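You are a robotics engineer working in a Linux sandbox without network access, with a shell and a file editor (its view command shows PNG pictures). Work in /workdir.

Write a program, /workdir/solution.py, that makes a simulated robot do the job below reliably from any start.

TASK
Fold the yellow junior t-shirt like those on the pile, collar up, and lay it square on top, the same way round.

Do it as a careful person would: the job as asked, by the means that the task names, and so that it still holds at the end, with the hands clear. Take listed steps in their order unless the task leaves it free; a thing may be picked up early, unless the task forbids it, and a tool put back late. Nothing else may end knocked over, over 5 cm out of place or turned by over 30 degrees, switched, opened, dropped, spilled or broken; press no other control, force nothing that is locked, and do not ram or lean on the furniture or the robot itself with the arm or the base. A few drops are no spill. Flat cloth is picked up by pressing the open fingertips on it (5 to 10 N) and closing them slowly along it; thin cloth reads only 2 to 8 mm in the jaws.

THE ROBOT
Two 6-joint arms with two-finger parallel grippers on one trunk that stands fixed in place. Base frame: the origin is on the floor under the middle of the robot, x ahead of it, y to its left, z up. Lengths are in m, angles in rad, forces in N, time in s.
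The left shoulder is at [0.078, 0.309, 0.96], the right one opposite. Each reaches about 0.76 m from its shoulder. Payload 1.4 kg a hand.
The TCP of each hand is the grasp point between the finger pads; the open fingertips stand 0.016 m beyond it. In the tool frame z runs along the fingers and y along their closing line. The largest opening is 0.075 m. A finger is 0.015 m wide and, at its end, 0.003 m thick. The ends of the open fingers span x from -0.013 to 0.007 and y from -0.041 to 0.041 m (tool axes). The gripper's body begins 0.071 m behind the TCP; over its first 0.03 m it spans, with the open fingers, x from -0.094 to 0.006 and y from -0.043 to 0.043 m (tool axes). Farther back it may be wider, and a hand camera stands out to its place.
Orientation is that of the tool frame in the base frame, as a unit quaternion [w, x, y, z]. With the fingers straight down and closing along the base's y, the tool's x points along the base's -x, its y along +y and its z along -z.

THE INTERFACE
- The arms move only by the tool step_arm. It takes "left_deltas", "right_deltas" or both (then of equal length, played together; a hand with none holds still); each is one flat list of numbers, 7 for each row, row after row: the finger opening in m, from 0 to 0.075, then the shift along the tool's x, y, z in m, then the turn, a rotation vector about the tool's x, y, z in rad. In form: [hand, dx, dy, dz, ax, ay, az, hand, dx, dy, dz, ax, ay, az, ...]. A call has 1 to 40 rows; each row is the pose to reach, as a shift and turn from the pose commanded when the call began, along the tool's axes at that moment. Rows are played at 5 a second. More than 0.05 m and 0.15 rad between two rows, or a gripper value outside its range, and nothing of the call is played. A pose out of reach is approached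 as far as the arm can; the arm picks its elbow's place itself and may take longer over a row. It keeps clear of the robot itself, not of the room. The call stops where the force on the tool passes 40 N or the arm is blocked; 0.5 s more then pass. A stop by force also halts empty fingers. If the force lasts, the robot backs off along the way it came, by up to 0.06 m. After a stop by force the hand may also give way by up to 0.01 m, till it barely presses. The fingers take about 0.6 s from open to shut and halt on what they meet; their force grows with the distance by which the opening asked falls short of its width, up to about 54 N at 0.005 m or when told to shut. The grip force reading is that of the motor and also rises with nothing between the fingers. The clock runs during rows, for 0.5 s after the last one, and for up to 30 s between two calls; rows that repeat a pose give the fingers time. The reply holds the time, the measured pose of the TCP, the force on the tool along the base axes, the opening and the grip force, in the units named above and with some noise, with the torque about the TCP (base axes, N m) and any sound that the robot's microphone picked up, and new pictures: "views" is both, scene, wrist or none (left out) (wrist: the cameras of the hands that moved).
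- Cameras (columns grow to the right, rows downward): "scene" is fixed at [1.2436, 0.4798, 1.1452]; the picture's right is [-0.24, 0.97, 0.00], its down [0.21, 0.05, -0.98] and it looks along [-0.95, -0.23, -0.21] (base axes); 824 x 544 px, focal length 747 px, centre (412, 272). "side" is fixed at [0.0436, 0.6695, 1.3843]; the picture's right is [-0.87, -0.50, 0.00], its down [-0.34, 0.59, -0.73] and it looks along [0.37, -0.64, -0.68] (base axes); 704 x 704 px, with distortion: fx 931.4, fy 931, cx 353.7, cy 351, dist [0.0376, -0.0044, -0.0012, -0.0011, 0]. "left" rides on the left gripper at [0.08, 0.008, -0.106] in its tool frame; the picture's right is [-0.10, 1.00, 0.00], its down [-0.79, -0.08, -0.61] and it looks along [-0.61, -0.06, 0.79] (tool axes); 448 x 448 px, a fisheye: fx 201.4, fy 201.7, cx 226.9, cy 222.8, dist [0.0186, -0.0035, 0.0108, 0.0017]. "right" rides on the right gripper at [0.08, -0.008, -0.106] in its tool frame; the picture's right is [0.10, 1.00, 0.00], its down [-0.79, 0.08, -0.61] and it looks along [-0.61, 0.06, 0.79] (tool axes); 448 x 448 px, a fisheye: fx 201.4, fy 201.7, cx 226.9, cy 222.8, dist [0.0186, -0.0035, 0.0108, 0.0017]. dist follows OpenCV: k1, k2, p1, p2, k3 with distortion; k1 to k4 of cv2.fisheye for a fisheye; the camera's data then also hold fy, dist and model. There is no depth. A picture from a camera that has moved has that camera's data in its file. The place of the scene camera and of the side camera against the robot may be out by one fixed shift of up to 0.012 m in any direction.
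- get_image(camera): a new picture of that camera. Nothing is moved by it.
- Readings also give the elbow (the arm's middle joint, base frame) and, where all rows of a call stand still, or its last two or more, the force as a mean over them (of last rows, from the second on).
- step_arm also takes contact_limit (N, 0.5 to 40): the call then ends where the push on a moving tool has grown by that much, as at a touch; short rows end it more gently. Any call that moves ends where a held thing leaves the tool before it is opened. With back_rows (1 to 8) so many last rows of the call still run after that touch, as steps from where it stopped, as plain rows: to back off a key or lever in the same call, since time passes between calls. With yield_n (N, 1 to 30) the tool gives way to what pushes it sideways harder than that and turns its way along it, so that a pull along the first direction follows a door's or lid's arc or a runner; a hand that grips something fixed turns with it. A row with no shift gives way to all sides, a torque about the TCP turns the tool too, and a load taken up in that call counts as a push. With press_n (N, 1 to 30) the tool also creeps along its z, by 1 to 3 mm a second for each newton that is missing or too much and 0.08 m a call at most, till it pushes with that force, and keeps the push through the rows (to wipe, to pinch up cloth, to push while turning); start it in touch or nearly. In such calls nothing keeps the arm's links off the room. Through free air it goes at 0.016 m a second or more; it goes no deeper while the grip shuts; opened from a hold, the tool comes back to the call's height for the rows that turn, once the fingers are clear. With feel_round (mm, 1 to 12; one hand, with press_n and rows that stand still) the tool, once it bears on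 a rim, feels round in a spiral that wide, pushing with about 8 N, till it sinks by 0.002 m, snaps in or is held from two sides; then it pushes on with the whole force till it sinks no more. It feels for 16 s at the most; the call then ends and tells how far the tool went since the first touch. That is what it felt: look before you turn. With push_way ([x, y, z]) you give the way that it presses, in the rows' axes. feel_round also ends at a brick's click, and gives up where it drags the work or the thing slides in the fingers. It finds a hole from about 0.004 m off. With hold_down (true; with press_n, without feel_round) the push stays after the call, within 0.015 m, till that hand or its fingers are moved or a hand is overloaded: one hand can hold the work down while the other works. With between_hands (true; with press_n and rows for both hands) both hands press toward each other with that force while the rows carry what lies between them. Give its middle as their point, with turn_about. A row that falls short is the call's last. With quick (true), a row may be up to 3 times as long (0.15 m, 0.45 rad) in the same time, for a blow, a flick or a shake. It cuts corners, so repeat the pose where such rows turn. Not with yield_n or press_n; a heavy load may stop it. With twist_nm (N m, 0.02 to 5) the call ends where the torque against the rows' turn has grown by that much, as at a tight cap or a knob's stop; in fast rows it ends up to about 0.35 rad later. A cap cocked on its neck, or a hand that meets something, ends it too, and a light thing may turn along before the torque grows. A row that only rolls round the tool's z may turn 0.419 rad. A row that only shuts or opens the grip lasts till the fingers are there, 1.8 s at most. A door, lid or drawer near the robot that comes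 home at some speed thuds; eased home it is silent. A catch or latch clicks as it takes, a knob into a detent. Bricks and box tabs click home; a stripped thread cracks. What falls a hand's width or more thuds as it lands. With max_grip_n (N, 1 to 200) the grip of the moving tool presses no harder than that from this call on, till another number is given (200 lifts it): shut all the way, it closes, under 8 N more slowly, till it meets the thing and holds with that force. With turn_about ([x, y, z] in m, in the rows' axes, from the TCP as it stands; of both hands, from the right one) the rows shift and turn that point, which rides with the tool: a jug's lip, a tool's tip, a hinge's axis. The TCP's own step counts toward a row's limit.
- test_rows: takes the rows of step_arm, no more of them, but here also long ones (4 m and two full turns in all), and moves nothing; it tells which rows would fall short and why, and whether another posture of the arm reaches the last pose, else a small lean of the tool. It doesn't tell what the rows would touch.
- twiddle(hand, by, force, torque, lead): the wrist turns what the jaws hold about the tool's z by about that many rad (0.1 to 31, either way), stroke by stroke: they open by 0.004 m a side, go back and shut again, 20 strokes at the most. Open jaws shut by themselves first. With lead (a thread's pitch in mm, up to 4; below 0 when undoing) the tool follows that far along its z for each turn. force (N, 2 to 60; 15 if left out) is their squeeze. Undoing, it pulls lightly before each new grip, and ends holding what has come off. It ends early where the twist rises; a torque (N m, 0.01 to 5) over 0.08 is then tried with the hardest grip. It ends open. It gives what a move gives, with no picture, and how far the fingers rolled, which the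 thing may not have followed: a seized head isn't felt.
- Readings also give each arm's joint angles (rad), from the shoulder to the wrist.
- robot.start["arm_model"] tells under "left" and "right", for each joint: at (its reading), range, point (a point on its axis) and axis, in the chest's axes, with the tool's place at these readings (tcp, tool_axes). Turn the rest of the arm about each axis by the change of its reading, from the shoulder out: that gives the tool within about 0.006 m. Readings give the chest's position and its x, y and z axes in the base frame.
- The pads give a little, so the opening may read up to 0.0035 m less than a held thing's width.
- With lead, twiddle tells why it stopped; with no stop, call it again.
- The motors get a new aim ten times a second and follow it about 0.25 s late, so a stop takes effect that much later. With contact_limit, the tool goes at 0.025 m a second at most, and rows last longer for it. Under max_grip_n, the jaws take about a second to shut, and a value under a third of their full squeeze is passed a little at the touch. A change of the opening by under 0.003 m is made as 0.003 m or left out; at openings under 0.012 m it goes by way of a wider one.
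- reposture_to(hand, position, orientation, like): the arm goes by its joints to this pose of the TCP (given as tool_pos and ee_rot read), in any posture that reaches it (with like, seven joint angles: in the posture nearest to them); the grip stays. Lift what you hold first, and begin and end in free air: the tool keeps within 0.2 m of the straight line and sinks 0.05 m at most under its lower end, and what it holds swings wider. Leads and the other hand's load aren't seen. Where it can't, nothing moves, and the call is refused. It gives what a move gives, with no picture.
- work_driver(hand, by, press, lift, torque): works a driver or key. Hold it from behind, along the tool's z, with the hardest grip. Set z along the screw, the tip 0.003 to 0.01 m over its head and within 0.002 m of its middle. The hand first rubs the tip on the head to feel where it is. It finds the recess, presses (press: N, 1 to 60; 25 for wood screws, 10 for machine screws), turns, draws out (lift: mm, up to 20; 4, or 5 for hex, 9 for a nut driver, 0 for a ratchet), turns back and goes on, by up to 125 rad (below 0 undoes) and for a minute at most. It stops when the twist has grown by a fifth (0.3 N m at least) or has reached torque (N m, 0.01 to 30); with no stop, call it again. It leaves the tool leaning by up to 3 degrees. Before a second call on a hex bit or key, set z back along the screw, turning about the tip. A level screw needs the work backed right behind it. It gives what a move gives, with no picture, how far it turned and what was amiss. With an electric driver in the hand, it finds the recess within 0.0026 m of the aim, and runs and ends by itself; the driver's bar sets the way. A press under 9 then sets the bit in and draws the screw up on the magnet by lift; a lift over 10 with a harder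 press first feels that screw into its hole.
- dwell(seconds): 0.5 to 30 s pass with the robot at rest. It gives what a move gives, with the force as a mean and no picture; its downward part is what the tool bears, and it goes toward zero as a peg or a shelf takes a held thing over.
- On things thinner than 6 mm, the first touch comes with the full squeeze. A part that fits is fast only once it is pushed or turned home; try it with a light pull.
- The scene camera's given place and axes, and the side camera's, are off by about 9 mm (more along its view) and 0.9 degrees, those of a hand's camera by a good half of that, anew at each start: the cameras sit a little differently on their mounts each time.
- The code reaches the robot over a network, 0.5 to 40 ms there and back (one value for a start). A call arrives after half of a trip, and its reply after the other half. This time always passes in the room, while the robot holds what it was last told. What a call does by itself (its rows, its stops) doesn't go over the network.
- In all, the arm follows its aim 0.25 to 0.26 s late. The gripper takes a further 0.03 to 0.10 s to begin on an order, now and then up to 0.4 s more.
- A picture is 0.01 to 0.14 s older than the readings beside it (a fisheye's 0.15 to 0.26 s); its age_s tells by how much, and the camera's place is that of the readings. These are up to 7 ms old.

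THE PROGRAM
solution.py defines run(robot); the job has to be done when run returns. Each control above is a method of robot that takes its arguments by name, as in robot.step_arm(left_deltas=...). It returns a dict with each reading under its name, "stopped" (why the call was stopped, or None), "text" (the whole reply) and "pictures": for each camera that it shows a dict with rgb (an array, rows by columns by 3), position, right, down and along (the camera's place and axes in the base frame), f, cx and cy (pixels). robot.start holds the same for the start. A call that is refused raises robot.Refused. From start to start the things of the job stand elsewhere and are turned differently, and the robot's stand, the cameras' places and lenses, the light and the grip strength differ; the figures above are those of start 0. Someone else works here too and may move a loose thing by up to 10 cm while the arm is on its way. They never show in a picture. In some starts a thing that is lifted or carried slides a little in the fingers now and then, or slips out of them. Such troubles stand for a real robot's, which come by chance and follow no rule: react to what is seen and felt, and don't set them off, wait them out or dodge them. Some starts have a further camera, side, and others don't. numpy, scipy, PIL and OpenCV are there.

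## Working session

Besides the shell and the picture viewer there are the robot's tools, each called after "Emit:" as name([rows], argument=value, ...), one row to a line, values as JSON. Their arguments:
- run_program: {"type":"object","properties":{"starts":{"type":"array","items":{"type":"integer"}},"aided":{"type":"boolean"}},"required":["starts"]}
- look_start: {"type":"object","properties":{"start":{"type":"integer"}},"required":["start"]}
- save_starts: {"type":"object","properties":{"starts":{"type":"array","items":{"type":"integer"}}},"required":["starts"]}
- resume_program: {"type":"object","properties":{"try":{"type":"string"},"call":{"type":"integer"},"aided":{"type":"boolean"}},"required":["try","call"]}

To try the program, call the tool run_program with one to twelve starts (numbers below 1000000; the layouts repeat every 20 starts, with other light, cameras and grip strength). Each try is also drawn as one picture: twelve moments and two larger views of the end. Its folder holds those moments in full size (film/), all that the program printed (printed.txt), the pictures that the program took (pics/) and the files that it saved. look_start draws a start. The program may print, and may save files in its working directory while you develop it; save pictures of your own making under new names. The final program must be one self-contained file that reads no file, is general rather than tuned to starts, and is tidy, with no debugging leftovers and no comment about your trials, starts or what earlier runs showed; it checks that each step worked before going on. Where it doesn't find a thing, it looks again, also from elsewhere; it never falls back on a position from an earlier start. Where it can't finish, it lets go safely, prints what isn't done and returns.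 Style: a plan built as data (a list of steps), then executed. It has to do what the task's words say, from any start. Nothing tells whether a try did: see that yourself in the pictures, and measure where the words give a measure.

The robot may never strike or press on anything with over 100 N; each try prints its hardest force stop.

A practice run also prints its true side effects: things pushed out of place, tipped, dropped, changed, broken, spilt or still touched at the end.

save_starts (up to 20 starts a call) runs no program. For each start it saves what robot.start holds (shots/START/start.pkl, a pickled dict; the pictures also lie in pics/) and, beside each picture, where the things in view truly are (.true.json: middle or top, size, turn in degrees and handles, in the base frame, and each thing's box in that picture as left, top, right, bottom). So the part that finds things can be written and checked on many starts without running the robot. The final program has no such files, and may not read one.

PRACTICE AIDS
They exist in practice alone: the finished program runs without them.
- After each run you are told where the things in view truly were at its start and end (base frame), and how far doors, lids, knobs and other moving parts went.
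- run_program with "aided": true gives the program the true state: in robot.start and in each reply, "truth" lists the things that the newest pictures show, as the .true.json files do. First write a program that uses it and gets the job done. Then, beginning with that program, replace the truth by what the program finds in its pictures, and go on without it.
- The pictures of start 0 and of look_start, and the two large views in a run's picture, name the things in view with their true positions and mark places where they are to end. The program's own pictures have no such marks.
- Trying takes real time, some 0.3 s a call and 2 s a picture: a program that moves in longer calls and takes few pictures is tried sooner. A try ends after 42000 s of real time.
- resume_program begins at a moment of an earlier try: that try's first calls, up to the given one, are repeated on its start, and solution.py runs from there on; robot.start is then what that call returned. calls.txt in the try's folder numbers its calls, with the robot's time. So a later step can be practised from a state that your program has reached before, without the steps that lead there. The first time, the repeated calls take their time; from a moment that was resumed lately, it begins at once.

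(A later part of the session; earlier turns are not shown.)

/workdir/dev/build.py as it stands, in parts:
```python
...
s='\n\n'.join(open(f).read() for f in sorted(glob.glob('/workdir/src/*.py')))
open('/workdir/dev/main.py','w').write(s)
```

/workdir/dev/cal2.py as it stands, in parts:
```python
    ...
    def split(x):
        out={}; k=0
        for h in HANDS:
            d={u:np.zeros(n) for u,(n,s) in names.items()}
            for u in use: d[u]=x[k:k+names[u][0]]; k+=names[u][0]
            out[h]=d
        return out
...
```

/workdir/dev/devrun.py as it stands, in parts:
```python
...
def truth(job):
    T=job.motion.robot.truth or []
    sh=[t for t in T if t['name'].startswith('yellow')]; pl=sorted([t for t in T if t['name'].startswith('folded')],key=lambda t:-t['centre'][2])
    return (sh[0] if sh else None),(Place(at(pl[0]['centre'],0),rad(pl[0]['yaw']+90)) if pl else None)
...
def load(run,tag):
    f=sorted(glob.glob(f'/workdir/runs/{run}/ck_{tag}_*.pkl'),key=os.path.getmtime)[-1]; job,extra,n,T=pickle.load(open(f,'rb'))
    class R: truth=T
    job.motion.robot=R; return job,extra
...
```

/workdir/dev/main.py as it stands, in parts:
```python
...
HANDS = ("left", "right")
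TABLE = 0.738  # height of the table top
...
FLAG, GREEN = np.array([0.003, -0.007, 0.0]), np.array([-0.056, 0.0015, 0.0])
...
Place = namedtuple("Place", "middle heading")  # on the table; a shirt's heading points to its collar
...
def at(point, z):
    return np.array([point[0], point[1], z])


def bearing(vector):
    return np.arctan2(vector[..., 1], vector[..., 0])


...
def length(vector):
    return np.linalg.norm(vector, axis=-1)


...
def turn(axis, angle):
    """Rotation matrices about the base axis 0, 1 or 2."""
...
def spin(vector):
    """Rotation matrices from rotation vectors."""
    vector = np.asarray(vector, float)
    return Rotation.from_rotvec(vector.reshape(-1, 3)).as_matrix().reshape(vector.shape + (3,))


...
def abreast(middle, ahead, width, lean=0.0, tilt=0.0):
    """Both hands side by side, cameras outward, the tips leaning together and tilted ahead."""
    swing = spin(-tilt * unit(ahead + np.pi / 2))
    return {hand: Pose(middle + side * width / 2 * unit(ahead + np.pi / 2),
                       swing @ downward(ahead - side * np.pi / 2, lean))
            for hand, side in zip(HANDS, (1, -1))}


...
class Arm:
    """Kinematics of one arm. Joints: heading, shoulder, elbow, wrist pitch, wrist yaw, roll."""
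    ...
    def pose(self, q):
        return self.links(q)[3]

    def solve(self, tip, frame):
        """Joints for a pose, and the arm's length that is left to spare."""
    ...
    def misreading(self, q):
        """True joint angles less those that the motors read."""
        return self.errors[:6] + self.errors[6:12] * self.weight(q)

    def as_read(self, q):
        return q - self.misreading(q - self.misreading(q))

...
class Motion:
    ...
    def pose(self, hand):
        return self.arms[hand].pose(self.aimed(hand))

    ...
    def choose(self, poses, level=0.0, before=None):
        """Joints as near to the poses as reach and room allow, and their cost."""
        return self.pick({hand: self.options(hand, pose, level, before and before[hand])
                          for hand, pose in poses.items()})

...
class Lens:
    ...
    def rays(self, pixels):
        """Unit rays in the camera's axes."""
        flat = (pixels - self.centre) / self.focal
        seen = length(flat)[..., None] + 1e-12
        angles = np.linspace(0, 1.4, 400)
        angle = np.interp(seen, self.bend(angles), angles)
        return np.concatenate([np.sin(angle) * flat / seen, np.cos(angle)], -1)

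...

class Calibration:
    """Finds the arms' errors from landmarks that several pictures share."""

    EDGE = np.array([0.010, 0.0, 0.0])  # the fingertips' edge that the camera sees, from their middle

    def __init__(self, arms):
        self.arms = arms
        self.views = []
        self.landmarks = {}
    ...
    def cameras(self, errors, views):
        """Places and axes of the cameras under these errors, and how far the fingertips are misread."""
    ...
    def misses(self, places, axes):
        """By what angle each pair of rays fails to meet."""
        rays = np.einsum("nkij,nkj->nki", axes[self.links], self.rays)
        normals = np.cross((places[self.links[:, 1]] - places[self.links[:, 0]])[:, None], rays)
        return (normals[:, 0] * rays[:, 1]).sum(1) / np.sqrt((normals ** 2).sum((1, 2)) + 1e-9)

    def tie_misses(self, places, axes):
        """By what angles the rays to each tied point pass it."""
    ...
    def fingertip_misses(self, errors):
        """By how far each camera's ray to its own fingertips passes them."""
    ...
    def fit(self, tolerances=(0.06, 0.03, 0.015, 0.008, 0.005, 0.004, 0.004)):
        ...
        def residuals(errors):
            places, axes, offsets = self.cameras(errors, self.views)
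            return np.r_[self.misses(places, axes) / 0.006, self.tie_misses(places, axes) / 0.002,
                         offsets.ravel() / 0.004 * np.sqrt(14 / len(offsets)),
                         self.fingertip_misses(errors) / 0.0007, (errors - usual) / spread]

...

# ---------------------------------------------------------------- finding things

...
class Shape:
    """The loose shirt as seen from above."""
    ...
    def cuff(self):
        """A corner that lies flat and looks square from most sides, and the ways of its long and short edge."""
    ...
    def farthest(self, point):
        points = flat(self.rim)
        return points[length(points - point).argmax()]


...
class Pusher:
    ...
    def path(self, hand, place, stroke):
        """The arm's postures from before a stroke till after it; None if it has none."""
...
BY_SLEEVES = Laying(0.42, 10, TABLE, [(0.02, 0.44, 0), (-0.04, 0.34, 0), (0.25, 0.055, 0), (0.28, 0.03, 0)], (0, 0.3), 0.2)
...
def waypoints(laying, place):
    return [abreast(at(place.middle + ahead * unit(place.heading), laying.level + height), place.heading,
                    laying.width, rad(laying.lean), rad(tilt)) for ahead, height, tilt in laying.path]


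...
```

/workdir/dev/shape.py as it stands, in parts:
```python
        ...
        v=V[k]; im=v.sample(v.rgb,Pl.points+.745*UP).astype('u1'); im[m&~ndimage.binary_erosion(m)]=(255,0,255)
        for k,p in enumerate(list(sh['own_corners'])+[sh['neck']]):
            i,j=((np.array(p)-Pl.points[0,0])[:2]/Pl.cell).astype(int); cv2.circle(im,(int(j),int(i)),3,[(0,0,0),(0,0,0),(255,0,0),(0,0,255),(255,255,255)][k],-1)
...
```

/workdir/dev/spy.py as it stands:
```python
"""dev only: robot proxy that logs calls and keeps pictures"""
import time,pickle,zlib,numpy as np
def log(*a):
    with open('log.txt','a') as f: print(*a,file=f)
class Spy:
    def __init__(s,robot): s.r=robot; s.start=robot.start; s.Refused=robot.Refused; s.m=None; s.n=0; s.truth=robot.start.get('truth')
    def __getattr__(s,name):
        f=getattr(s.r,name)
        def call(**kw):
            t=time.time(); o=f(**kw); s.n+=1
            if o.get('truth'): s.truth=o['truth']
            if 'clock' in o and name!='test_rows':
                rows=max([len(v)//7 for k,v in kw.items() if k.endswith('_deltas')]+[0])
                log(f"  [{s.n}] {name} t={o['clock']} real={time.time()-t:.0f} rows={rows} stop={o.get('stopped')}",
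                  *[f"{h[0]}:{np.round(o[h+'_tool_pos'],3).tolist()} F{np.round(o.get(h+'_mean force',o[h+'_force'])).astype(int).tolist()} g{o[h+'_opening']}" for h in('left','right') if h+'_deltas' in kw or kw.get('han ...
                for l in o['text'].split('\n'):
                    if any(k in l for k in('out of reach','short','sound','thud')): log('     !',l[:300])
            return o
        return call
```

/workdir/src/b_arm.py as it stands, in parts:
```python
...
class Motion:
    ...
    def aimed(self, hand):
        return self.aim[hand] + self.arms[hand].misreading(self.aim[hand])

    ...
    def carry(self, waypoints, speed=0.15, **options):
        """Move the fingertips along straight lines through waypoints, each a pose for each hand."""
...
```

View /workdir/v/s.png

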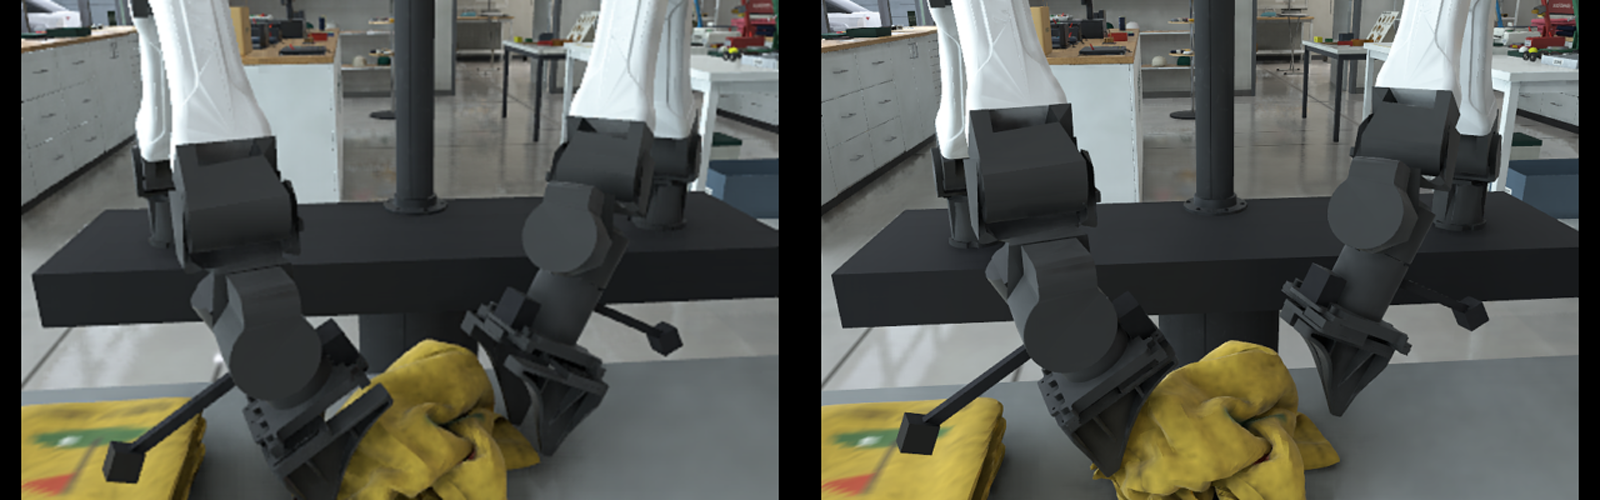

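```bash
cd /workdir; cat > dev/t_prior.py <<'EOF'
from devrun import *
import main,re
# reading at pressed pinch: TCP z of left hand
T={10:(.770,[.329,.061]),16:(.753,[.359,.053]),7:(.762,[.472,.099]),1:(.756,[.387,-.078])}
src=open('/workdir/dev/main.py').read()
cal=src[src.index('class Calibration'):src.index('# ---------------------------------------------------------------- finding things')]
for n in map(float,sys.argv[1:]):
  exec(cal.replace('np.sqrt(14 /',f'np.sqrt({n} /'),main.__dict__); print('prior',n)
  for s in (10,16,7,1,13,18):
    job,_=load(f'065_start{s}','heap'); C=job.calibration; sh,pl=truth(job); oc=np.array(sh['own_corners'])
    d=bearing(oc[3]-oc[2]); ac=at(oc[3]-oc[2],0)
    sp=abreast(at((oc[2]+oc[3])/2,TABLE),d-np.pi/2,.19,rad(28)); q=job.motion.choose(sp,level=8)[0]; qr={h:job.arms[h].as_read(q[h]) for h in HANDS}
    C.fit()
    S=Shape(C.views[-4:],job.middle,job.table,job.pile); S.sights&=ndimage.binary_dilation(S.cloth,iterations=25)
    c,e,i=S.cuff(); far=S.farthest(c); R=turn(2,d)
    off=[job.arms[h].pose(qr[h]+job.arms[h].misreading(qr[h])).tip-job.arms[h].pose(qr[h]).tip for h in HANDS]
    r=C.misses(*C.cameras(np.concatenate([C.arms[h].errors for h in HANDS]),C.views)[:2])
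    tm=C.tie_misses(*C.cameras(np.concatenate([C.arms[h].errors for h in HANDS]),C.views)[:2])
    mm=lambda x:np.round(1000*x).astype(int)
    print(s,'cuff',mm((c-oc[3])@R)[:2],'far',mm((far-oc[2])@R)[:2],'tip off',mm(off[0]),mm(off[1]),'touch z %.0f'%(1000*(T[s][0]-.0155+off[0][2]-TABLE)) if s in T else '','cam',*[mm(job.arms[h].errors[15:]) for h in HANDS],'res %.2f %.2f'%(np.median(abs(r))*1000,np.sqrt((tm**2).mean())*1000),flush=True)
EOF
cd dev; python3 t_prior.py 14 3 .5 .1
```

```text
prior 14.0
10 cuff [13  3] far [-18   4] tip off [  1   8 -17] [-5 -6 -1] touch z -1 cam [  5   1 -11] [-2  4  5] res 2.74 2.48
16 cuff [13 -7] far [-15  10] tip off [-6 -2  4] [-9 -6 -6] touch z 3 cam [-4  4 -1] [ 5  0 -1] res 2.56 2.23
7 cuff [17  0] far [-16  12] tip off [  0   3 -12] [-4 -1 -1] touch z -4 cam [-3  0  0] [ 3  1 -6] res 2.23 1.96
1 cuff [17 -8] far [-20   6] tip off [-1 -5 -1] [-4 -1 -8] touch z 2 cam [7 5 0] [-6 -3 11] res 2.76 1.05
13 cuff [10 -9] far [-19   6] tip off [ 3  1 -2] [ 2 -1  2]  cam [ 2  5 -7] [1 2 4] res 2.04 0.44
18 cuff [17  2] far [-14  14] tip off [-9  2 -6] [ -3 -11  -5]  cam [ 6 -1 -1] [-2  4 -2] res 2.70 1.53
prior 3.0
10 cuff [18  4] far [-10   6] tip off [-10  19 -20] [-9  2 -2] touch z -4 cam [ 3  1 -6] [-2  4  5] res 2.41 2.12
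16 cuff [ 9 -5] far [-22  13] tip off [-3 -8  3] [ -8 -13  -6] touch z 3 cam [-3  4 -2] [ 5  0 -1] res 2.26 1.91
7 cuff [20  0] far [-12  15] tip off [ -4   7 -13] [-7  3 -1] touch z -4 cam [-4  0  0] [ 2  1 -6] res 2.10 1.92
1 cuff [ 9 -8] far [-24   9] tip off [ -1 -11  -3] [-6 -6 -9] touch z -1 cam [6 5 2] [-6 -3  9] res 2.38 0.76
13 cuff [ 11 -11] far [-21  -2] tip off [ 5  2 -2] [ 3 -1  1]  cam [ 2  5 -7] [1 2 3] res 1.97 0.54
18 cuff [19  4] far [-13  19] tip off [-14   3  -6] [ -5 -13  -2]  cam [6 0 0] [-2  4 -2] res 2.59 1.21
prior 0.5
10 cuff [25  6] far [ 1 22] tip off [-20  31 -20] [-13  11  -3] touch z -4 cam [ 0  0 -2] [-2  4  5] res 2.17 1.92
16 cuff [ 4 -5] far [-28  14] tip off [  2 -14   1] [ -6 -19  -6] touch z 1 cam [-2  4 -3] [ 5  0 -1] res 2.05 1.90
7 cuff [23  0] far [-6 10] tip off [ -9  11 -12] [-9  8 -1] touch z -4 cam [-4  0  1] [ 2  1 -6] res 2.06 1.90
1 cuff [ 2 -9] far [-28  10] tip off [ -1 -17  -5] [ -8 -10  -9] touch z -2 cam [5 4 2] [-5 -3  9] res 2.12 0.68
13 cuff [ 13 -11] far [-21  -4] tip off [ 6  3 -4] [ 4 -1 -1]  cam [ 3  5 -8] [2 2 3] res 1.95 0.61
18 cuff [21  6] far [-13  22] tip off [-16   3  -5] [ -6 -15   0]  cam [5 0 1] [-2  4 -1] res 2.54 1.16
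prior 0.1
10 cuff [28  7] far [2 8] tip off [-22  34 -19] [-14  13  -3] touch z -3 cam [-1  0 -1] [-2  4  5] res 2.16 1.87
16 cuff [ 2 -6] far [-27  28] tip off [  3 -16   0] [ -6 -20  -6] touch z -0 cam [-2  5 -3] [ 5  0 -1] res 2.02 1.91
7 cuff [25  0] far [-5 12] tip off [-11  12 -12] [-10  10  -1] touch z -4 cam [-5  0  1] [ 2  1 -6] res 2.07 1.90
1 cuff [ 0 -9] far [-30   9] tip off [  0 -18  -5] [ -8 -11  -9] touch z -2 cam [5 4 2] [-5 -3  9] res 2.09 0.67
13 cuff [ 14 -11] far [-21  -3] tip off [ 6  3 -4] [ 4 -1 -1]  cam [ 3  5 -8] [2 2 3] res 1.96 0.62
18 cuff [21  6] far [-13  24] tip off [-17   3  -5] [ -6 -15   0]  cam [5 0 1] [-2  4 -1] res 2.54 1.16
```

```bash
cd /workdir; cat > dev/t_ext.py <<'EOF'
from devrun import *
import main,re
mm=lambda x:np.round(1000*np.asarray(x)).astype(int)
# extra parameters per arm: base shift 3, base turn 2, upper/fore length 2, joint scale 6, axis twist at elbow 2, at wrist 2
GROUPS={'shift':(0,3,.01),'tilt':(3,5,.02),'len':(5,7,.004),'scale':(7,13,.02),'tw':(13,17,.02),'flex':(17,23,.01),'f':(23,24,.01),'cc':(24,26,.01)}
def fk(arm,q,x):
    heading=spin(np.r_[x[3:5],0])@turn(2,q[...,0]); upper=heading@turn(1,q[...,1])
    tw=spin([x[13],0,x[14]]); fore=upper@tw@turn(1,q[...,2]-arm.BEND); wrist=upper@tw@turn(1,q[...,2])@spin([x[15],0,x[16]])@turn(1,q[...,3])
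    tool=wrist@turn(0,-q[...,4])@turn(2,q[...,5])
    return arm.base+x[:3]+arm.SHOULDER*heading[...,0]+(arm.UPPER+x[5])*upper[...,2]+(arm.FORE+x[6])*fore[...,2]+arm.WRIST*wrist[...,2]+tool@arm.HAND,tool
def run(s,groups,n,tag='heap',runno='065'):
    job,_=load(f'{runno}_start{s}',tag); C=job.calibration; sh,pl=truth(job); V=C.views
    idx={h:[i for i,v in enumerate(V) if v.hand==h] for h in HANDS}; Q={h:np.array([V[i].q for i in idx[h]]) for h in HANDS}; W={h:np.array([V[i].weight for i in idx[h]]) for h in HANDS}
    sp=np.full(26,1e-7)
    for g in groups: sp[GROUPS[g][0]:GROUPS[g][1]]=GROUPS[g][2]
    usual=np.tile(np.r_[Arm.USUAL,np.zeros(26)],2); spread=np.tile(np.r_[Arm.SPREAD,sp],2); free=np.nonzero(spread>1e-6)[0]
    rays0=C.rays.copy(); ties0=list(C.ties); H=np.array([v.hand=='right' for v in V]).astype(int)
    def warp(r,x):
        th=np.arccos(r[...,2:]); d=r[...,:2]/np.maximum(length(r[...,:2])[...,None],1e-9); p=d*th*(1+x[...,:1])+x[...,1:]; th=length(p)[...,None]
        return np.concatenate([np.sin(th)*p/th,np.cos(th)],-1)
    def cams(e):
        P_,A,O=np.zeros((len(V),3)),np.zeros((len(V),3,3)),np.zeros((len(V),3))
        for h,own in zip(HANDS,e.reshape(2,-1)):
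            x=own[18:]; m=job.lenses[h].mount; q=Q[h]
            tip,tool=fk(job.arms[h],q+own[:6]+own[6:12]*W[h]+x[7:13]*(q-q.mean(0))+x[17:23]*np.tanh(W[h]*10),x)
            P_[idx[h]]=tip+tool@(m.tip+own[15:18]); A[idx[h]]=tool@spin(own[12:15])@m.frame; O[idx[h]]=tip-job.arms[h].pose(q).tip
        return P_,A,O
    def res(e):
        P_,A,O=cams(e); X=e.reshape(2,-1)[:,41:44]
        if 'f' in groups or 'cc' in groups:
            C.rays=warp(rays0,X[H[C.links]]); C.ties=[(i,warp(r,X[H[i]]),z) for i,r,z in ties0]
        return np.r_[C.misses(P_,A)/.004,C.tie_misses(P_,A)/.002,O.ravel()/.004*np.sqrt(n/len(O)),C.fingertip_misses(e.reshape(2,-1)[:,:18])/.0007,(e-usual)/spread]
    e=np.concatenate([np.r_[job.arms[h].errors,np.zeros(26)] for h in HANDS]); M=len(C.links); Tt=M+sum(r.size for _,r,_ in C.ties)
    for tol in [.008]*3+[.006]*6:
        now=res(e); S=np.array([res(e+1e-4*np.diag(spread)[k])-now for k in free])/1e-4
        tr=np.ones(len(now)); tr[:M]=(1+(now[:M]*.004/tol)**2)**-2; tr[M:Tt]=1/(1+abs(now[M:Tt])*.002/tol)
        e[free]-=spread[free]*np.linalg.solve((S*tr)@S.T,(S*tr)@now)
    now=res(e); k=(tol/.004)**2; data=(now[:M]**2/(1+now[:M]**2/k)).sum(); P_,A,O=cams(e)
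    i,r,z=C.ties[0]; r=np.einsum('nij,nj->ni',A[i],r); g=P_[i]+(z-P_[i,2:])/r[:,2:]*r; w=length(g-P_[i])**-4; g=w@g/w.sum()
    err=g-(pl.middle+turn(2,pl.heading)@FLAG)
    ex=np.concatenate([e.reshape(2,-1)[:,18+GROUPS[g][0]:18+GROUPS[g][1]] for g in groups] or [np.zeros((2,0))],1)
    print(f'{s:2d} {M} data {data:.0f} ties {(now[M:Tt]**2).sum():.0f} prior {(now[Tt:]**2).sum():.0f} pile',mm(err[:2]),'off',*[mm(O[idx[h]].mean(0)) for h in HANDS],'cam',*mm(e.reshape(2,-1)[:,15:18]),'extra',*mm(ex),flush=True)
if __name__=='__main__':
  for a in sys.argv[2:]:
    print('==',a)
    for s in (10,16,7,1): run(s,[g for g in a.split('+') if g!='-'],float(sys.argv[1]))
EOF
cd dev; time python3 t_ext.py .2 - shift tilt len scale tw flex f cc
```

```text
== -
10 1490 data 780 ties 40 prior 42 pile [ 1 21] off [-16  22 -20] [-3 19 -3] cam [-1  1 -1] [-2  4  5] extra [] []
16 1603 data 890 ties 53 prior 28 pile [-10 -14] off [  7 -16   2] [ -9 -15  -6] cam [-2  5 -4] [ 5  0 -2] extra [] []
 7 1602 data 917 ties 45 prior 33 pile [-1  9] off [-10   9  -6] [-5  7 -2] cam [-6  0  2] [ 1  1 -7] extra [] []
 1 1259 data 789 ties 4 prior 36 pile [ -6 -10] off [  8 -13  -1] [ -1 -12  -7] cam [5 4 2] [-6 -3  9] extra [] []
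== shift
10 1490 data 779 ties 37 prior 34 pile [-3  5] off [ -7   9 -16] [-5  3 -2] cam [-1  1 -1] [-2  4  5] extra [13 -2  6] [-5 -6  3]
16 1603 data 889 ties 53 prior 22 pile [-1 -1] off [ 3 -4  3] [-2 -3 -5] cam [-2  5 -3] [ 5  0 -1] extra [-8  2  3] [7 2 3]
 7 1602 data 914 ties 46 prior 28 pile [-2  0] off [-4  3 -3] [-4 -1 -1] cam [-7  0  3] [ 1  1 -6] extra [ 6  1 12] [-1 -2  3]
 1 1259 data 780 ties 4 prior 34 pile [ 2 -1] off [ 4 -5  0] [ 3 -1 -5] cam [6 5 1] [-6 -3  9] extra [-8  0  2] [3 4 7]
== tilt
10 1490 data 734 ties 40 prior 45 pile [ 3 21] off [-16  24 -22] [-2 20 -4] cam [-1  1 -1] [-2  4  5] extra [-3  5] [ -8 -13]
16 1603 data 884 ties 50 prior 26 pile [ -8 -15] off [  7 -16   3] [ -8 -16  -5] cam [-2  5 -3] [ 5  0 -1] extra [ 1 -7] [-3 -8]
 7 1602 data 885 ties 43 prior 28 pile [1 9] off [ -9  10 -12] [-5  8 -2] cam [-6  0  2] [ 1  1 -6] extra [-9  4] [ -7 -13]
 1 1259 data 777 ties 3 prior 38 pile [ -1 -12] off [  9 -13   2] [  0 -12  -4] cam [5 5 2] [-6 -3  9] extra [  2 -16] [ -2 -17]
== len
10 1490 data 773 ties 35 prior 42 pile [ 2 21] off [-16  22 -20] [-3 20 -2] cam [-1  1 -2] [-2  4  5] extra [-1  1] [ 3 -3]
16 1603 data 878 ties 45 prior 27 pile [ -8 -13] off [  8 -15   2] [ -6 -14  -3] cam [-2  5 -4] [ 6  0 -1] extra [1 2] [ 6 -2]
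 7 1602 data 904 ties 31 prior 35 pile [-1  9] off [-10   9  -6] [-5  8 -1] cam [-6  0  1] [ 2  1 -7] extra [1 1] [ 8 -7]
 1 1259 data 779 ties 4 prior 34 pile [  0 -11] off [ 11 -12   1] [  4 -11  -4] cam [6 5 1] [-5 -3  8] extra [1 3] [4 4]
== scale
10 1490 data 748 ties 23 prior 36 pile [ 2 19] off [-15  21 -18] [-3 18 -2] cam [-2  1 -1] [-2  4  5] extra [-2  3  6 -8  4  1] [ 3  8  4  2 -8 -4]
16 1603 data 862 ties 33 prior 26 pile [-10 -15] off [  6 -15   4] [ -9 -16  -4] cam [-3  5 -2] [ 6  0 -1] extra [ 3 13 11 -2 -2 -1] [  5   9   5   1 -12  -4]
 7 1602 data 911 ties 35 prior 31 pile [0 9] off [-10  10  -5] [-5  8 -1] cam [-6  0  2] [ 2  1 -7] extra [ 1 10 10  1 -3 -2] [ 1  7  3 -1 -2 -2]
 1 1259 data 773 ties 4 prior 32 pile [ -4 -12] off [  7 -13   3] [  0 -12  -3] cam [5 4 2] [-5 -3  9] extra [ 1 13  6 -3 -2 -1] [ 6 10  9 -3  3 -3]
== tw
10 1490 data 708 ties 19 prior 45 pile [ 0 21] off [-17  23 -20] [-4 20 -3] cam [-1  0 -2] [-3  4  5] extra [-1 -6  8  5] [-6  9 15 -3]
16 1603 data 817 ties 26 prior 28 pile [-11 -10] off [  5 -14   0] [ -9 -11  -6] cam [-2  5 -3] [ 5  0 -1] extra [  9 -11  -8  -5] [-6  3 15  6]
 7 1602 data 869 ties 22 prior 33 pile [-2 12] off [-11  10  -7] [-7  9 -1] cam [-6  0  1] [ 1  1 -5] extra [  4 -13  -2   0] [-10   4   7  11]
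 1 1259 data 753 ties 5 prior 41 pile [-8 -9] off [  7 -14  -3] [ -3 -11  -7] cam [5 5 1] [-6 -2 11] extra [-2 -1 -3  1] [-4  8 13 -1]
== flex
10 1490 data 746 ties 34 prior 45 pile [ 1 21] off [-16  22 -20] [-3 19 -4] cam [-2  1 -1] [-2  4  4] extra [ 0  1  3  8 -1 -3] [ 0  0  2  0  3 14]
16 1603 data 865 ties 45 prior 27 pile [-11 -15] off [  7 -16   2] [ -9 -16  -7] cam [-2  5 -3] [ 5  0 -2] extra [ 0  0  1 -1  1  2] [0 0 2 3 3 9]
 7 1602 data 894 ties 45 prior 36 pile [-2 10] off [-11  10  -6] [-6  7 -2] cam [-6  0  3] [ 1  1 -7] extra [0 1 0 9 2 9] [0 0 1 0 1 1]
 1 1259 data 778 ties 3 prior 38 pile [ -7 -10] off [  8 -13  -2] [ -2 -12  -7] cam [5 4 2] [-6 -3  9] extra [0 0 1 0 1 0] [0 1 2 2 3 6]
== f
10 1490 data 765 ties 41 prior 44 pile [ 1 20] off [-17  22 -19] [-3 19 -3] cam [-1  1 -2] [-3  4  5] extra [-2] [2]
16 1603 data 888 ties 52 prior 28 pile [-10 -14] off [  7 -16   2] [ -9 -15  -5] cam [-2  5 -4] [ 5  0 -2] extra [-1] [-1]
 7 1602 data 911 ties 45 prior 31 pile [-1  9] off [-10   9  -6] [-5  7 -2] cam [-6  0  2] [ 1  1 -7] extra [-3] [1]
 1 1259 data 784 ties 3 prior 34 pile [-5 -9] off [  8 -13  -1] [ -2 -11  -6] cam [6 5 1] [-5 -3  9] extra [-1] [-3]
== cc
10 1490 data 770 ties 39 prior 41 pile [ 1 21] off [-16  22 -20] [-4 20 -3] cam [-1  1 -2] [-2  4  5] extra [11  3] [0 0]
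16 1603 data 886 ties 52 prior 27 pile [-10 -14] off [  7 -16   2] [ -9 -15  -6] cam [-2  5 -4] [ 5  0 -2] extra [1 4] [2 3]
 7 1602 data 910 ties 46 prior 35 pile [-1  9] off [-10   9  -6] [-5  7 -2] cam [-7  0  2] [ 1  1 -7] extra [4 2] [4 2]
 1 1259 data 785 ties 3 prior 34 pile [ -5 -10] off [  8 -13  -1] [ -1 -11  -7] cam [6 4 1] [-6 -3  9] extra [-3  3] [2 5]
real	0m25.424s
user	0m29.760s
sys	0m0.375s
```

```bash
cd /workdir/dev; sed -i 's/for s in (10,16,7,1): run/for s in (10,16,7,1,13,18): run/' t_ext.py; python3 t_ext.py 1 shift shift+scale shift+tw shift+scale+tw shift+scale+flex+tw+tilt+len | cut -c1-230
```

```text
== shift
10 1490 data 780 ties 37 prior 47 pile [-1  0] off [ -2   5 -14] [-3 -2 -1] cam [-1  1  0] [-2  4  5] extra [19 -3  7] [-3 -8  3]
16 1603 data 889 ties 53 prior 25 pile [1 2] off [ 1 -1  2] [-1  0 -5] cam [-2  5 -3] [ 5  0 -1] extra [-11   2   3] [9 2 3]
 7 1602 data 914 ties 46 prior 30 pile [ 0 -1] off [-1  2 -3] [-2 -2 -1] cam [-6  0  3] [ 1  1 -6] extra [ 9  1 12] [ 1 -2  3]
 1 1259 data 780 ties 4 prior 37 pile [2 2] off [ 1 -2  0] [ 2  1 -5] cam [6 5 1] [-6 -3  9] extra [-12   1   2] [2 4 7]
13 1642 data 785 ties 2 prior 37 pile [4 1] off [2 1 0] [ 1  0 -1] cam [ 3  5 -9] [2 2 3] extra [-5  0 -2] [-5 -2 -3]
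18 1616 data 963 ties 16 prior 33 pile [-3  0] off [-2  6  2] [-3 -7  1] cam [5 0 1] [-2  4 -2] extra [ 6  9 14] [ 8 -6  7]
== shift+scale
10 1490 data 746 ties 19 prior 41 pile [ 0 -1] off [ -2   6 -13] [-2 -2  0] cam [-1  1 -1] [-1  4  5] extra [17 -2  5 -1  6  9 -6  2  2] [-4 -8  3  3 10  6  4 -8 -4]
16 1603 data 861 ties 33 prior 24 pile [1 1] off [ 1 -1  3] [-1  0 -4] cam [-3  5 -3] [ 6  0 -1] extra [-9  1 -4  4 14 11 -3 -2 -2] [  9   3   2   5   7   3   2 -12  -4]
 7 1602 data 910 ties 35 prior 29 pile [ 0 -2] off [ 0  3 -2] [-2 -2 -1] cam [-6  0  3] [ 2  1 -6] extra [ 8  1 11  0  6  9  3 -1 -1] [ 1 -3  1  1  8  4 -1 -2 -2]
 1 1259 data 767 ties 5 prior 32 pile [3 0] off [ 0 -2  3] [ 2  1 -2] cam [5 5 0] [-5 -3  9] extra [-10   1   0   2  14   6  -3   0  -1] [ 2  4  5  5  7  8 -2  3 -2]
13 1642 data 755 ties 3 prior 28 pile [4 1] off [1 0 1] [ 2  0 -2] cam [ 2  5 -9] [2 2 3] extra [-4  0 -4 -2 13  4 -3 -9 -1] [-6 -2 -2 -3 -3 -2 -1 -5 -2]
18 1616 data 923 ties 14 prior 35 pile [-2 -1] off [-2  8  4] [-3 -8  2] cam [5 0 1] [-2  4 -2] extra [ 9  9 11 13 14  8  5  5 -2] [ 8 -7 10  5 -2  0  5 -4  0]
== shift+tw
10 1490 data 708 ties 16 prior 47 pile [-2 -1] off [ -2   6 -13] [-3 -2 -1] cam [-1  0 -1] [-2  4  6] extra [20 -3 10  1 -9  6  5] [-3 -9  4 -6  8 15 -3]
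16 1603 data 816 ties 25 prior 24 pile [0 1] off [ 2 -1  3] [-1  0 -4] cam [-2  5 -3] [5 0 0] extra [ -9   2   4  10 -11  -6  -5] [ 8  0  5 -7  4 14  7]
 7 1602 data 861 ties 20 prior 31 pile [ 0 -2] off [ 0  4 -3] [-3 -3  0] cam [-7  0  3] [ 1  1 -5] extra [ 9  1 12  5 -9  2 -1] [  1  -4   1 -10   4   7  12]
 1 1259 data 748 ties 5 prior 40 pile [2 2] off [ 1 -2 -1] [ 2  1 -3] cam [5 5 1] [-6 -3 11] extra [-11   1   1  -1  -1  -3   1] [ 3  2  8 -4 10 13  0]
13 1642 data 750 ties 2 prior 36 pile [4 1] off [ 1  1 -1] [ 2  0 -2] cam [ 3  5 -9] [2 2 3] extra [-5 -1 -1 -1  1 -1  3] [-5 -2 -3 -6 18  7 -4]
18 1616 data 908 ties 7 prior 35 pile [-2  0] off [-2  7  2] [-3 -8  2] cam [5 0 0] [-2  4 -1] extra [ 6 11 14 -8  0 -5 11] [ 8 -8  9 -7 -3  7  5]
== shift+scale+tw
10 1490 data 684 ties 7 prior 44 pile [-1 -1] off [ -2   6 -12] [-3 -3 -1] cam [-1  0 -1] [-2  4  6] extra [18 -1  7 -2  6  8  1  0  2 -1 -5  2  5] [ -3 -10   3  -1  10   5   4   5  -4  -7   6  13   4]
16 1603 data 798 ties 17 prior 24 pile [0 1] off [ 1 -1  3] [-2  0 -3] cam [-3  5 -2] [ 5  0 -1] extra [ -8   2   0   2  10  11   1   3  -1  10 -11  -6  -6] [ 9  0  2  6 10  7  3  4 -3 -7  4 13  7]
 7 1602 data 851 ties 15 prior 32 pile [-1 -4] off [ 1  5 -3] [-4 -4  1] cam [-6  0  3] [ 2  1 -5] extra [  8   2  11   3   4  11   6   5  -2   5 -10   6  -4] [  1  -5   1   3   8   4   4  13  -1 -11   6   9  12]
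 1 1259 data 728 ties 4 prior 35 pile [ 3 -1] off [ 0 -2  1] [ 2  1 -2] cam [6 5 0] [-5 -3 10] extra [-10   2  -2   3  13   9  -3   2  -1  -1  -5  -7   4] [ 3  2  6  4  5 10 -1 19 -2 -5 13 16  1]
13 1642 data 724 ties 3 prior 28 pile [4 1] off [1 0 1] [ 2  0 -2] cam [ 2  5 -8] [2 1 3] extra [ -5   0  -3  -7   9  -2  -2 -14   0  -2   6   2   7] [-5 -1 -1 -1 -4 -4 -2  5 -1 -6 14  7 -1]
18 1616 data 896 ties 7 prior 33 pile [-2 -1] off [-2  8  3] [-3 -8  3] cam [5 0 0] [-2  4 -2] extra [ 8 10 12  6  8  4  1 -1  0 -6 -1 -2  9] [ 7 -8 11  2 -3  1  2  6  1 -7 -1  9  6]
== shift+scale+flex+tw+tilt+len
10 1490 data 622 ties 8 prior 46 pile [ 1 -1] off [ -2   8 -10] [-2 -4  1] cam [-1  0 -1] [-1  4  5] extra [16 -1  7 -3  2  9  4  0  1  0  1  2  7  0 -3  0  2  0  2  8 -1 -1  3] [ -6 -11  -8   3   0   5  -1  10  -3   0   2   0  -1
16 1603 data 777 ties 10 prior 28 pile [ 1 -1] off [2 0 3] [-1 -1 -3] cam [-2  5 -2] [ 6 -1  0] extra [-10   2  -4   3  10  17   1  16  -2   0   1   0   5   2   0  16 -18  -4  -5  -5 -14   0  -1] [  9   1  -2   8   6   6   2  -2  
 7 1602 data 791 ties 11 prior 40 pile [ 2 -9] off [ 2  8 -4] [-3 -7  1] cam [-6  0  2] [ 2  1 -5] extra [ 3  3  5  0  6 17  6 15  1  0  2 -1  7  6 15  0 11 28 -9 -2 -4  3  2] [  0  -6  -3   4   7   4   4  15  -2   0   0   2   2  
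 1 1259 data 712 ties 3 prior 39 pile [ 4 -1] off [ 1 -2  2] [ 2  0 -1] cam [6 5 0] [-5 -3 10] extra [-11   2  -5   2  12   9  -2  11  -1   0   0   0   0   3  -1  -2  -3  -6   2   2  -7   0   1] [  2   2  -1   6   2  18   3  15  -
13 1642 data 698 ties 2 prior 28 pile [5 1] off [1 1 2] [ 2  0 -1] cam [ 2  5 -8] [1 1 3] extra [-6  1 -3 -9  8 -6 -2 -4 -1  0  0  0 -3  2 -1 -2  6  1  6 -2  0  0  3] [-5 -3 -3 -2  3  0 -2 15  0  0  0  1  2  5  1 -5  5  5  0 -3  9
18 1616 data 859 ties 3 prior 31 pile [ 2 -2] off [-1  8  1] [-2 -8  2] cam [ 6  0 -1] [-1  4 -2] extra [  5   9   6   7  11  11   4  19  -1   0   1   2   4   6  -5  -2  -7   3   8  -1 -28   0   3] [  4  -7   2   1   0   5   4  13
```

```bash
cd /workdir
cat > /tmp/a.py <<'EOF'
import sys; sys.path.insert(0,'/workdir/dev')
from devrun import *
job,_=load('065_start1','hang1'); m=job.motion
class R:
    def step_arm(s,**k): return dict(m.reply,stopped=None,text='')
m.robot=R()
site=Place(np.array([.34,0,0]),0.)
print(m.aim)
m.carry(waypoints(BY_SLEEVES._replace(width=.46),site)[1:])
for h in HANDS: a=job.arms[h]; print(h,np.degrees(m.aim[h]),a.solve(*m.pose(h))[1],a.pose(m.aim[h]), np.degrees(a.as_read(m.aimed(h))-m.aim[h]))
EOF
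python3 /tmp/a.py
```

```text
{'left': array([-0.22 , -0.252,  1.333,  1.365, -0.176,  1.33 ]), 'right': array([ 0.226, -0.235,  1.307,  1.369,  0.177, -1.34 ])}
left [ -6.791  67.453  44.675  56.837 -11.69   81.431] 0.022713832125286104 Pose(tip=array([0.614, 0.237, 0.767]), frame=array([[ 0.007,  0.987,  0.162],
       [ 0.974,  0.029, -0.223],
       [-0.225,  0.16 , -0.961]])) [ 0. -0.  0. -0.  0.  0.]
right [  7.259  64.219  49.566  51.162  11.562 -82.002] 0.022713710904306128 Pose(tip=array([ 0.624, -0.231,  0.778]), frame=array([[ 0.04 , -0.973,  0.227],
       [-0.973,  0.013,  0.231],
       [-0.228, -0.23 , -0.946]])) [ 0.  0. -0.  0. -0.  0.]
```

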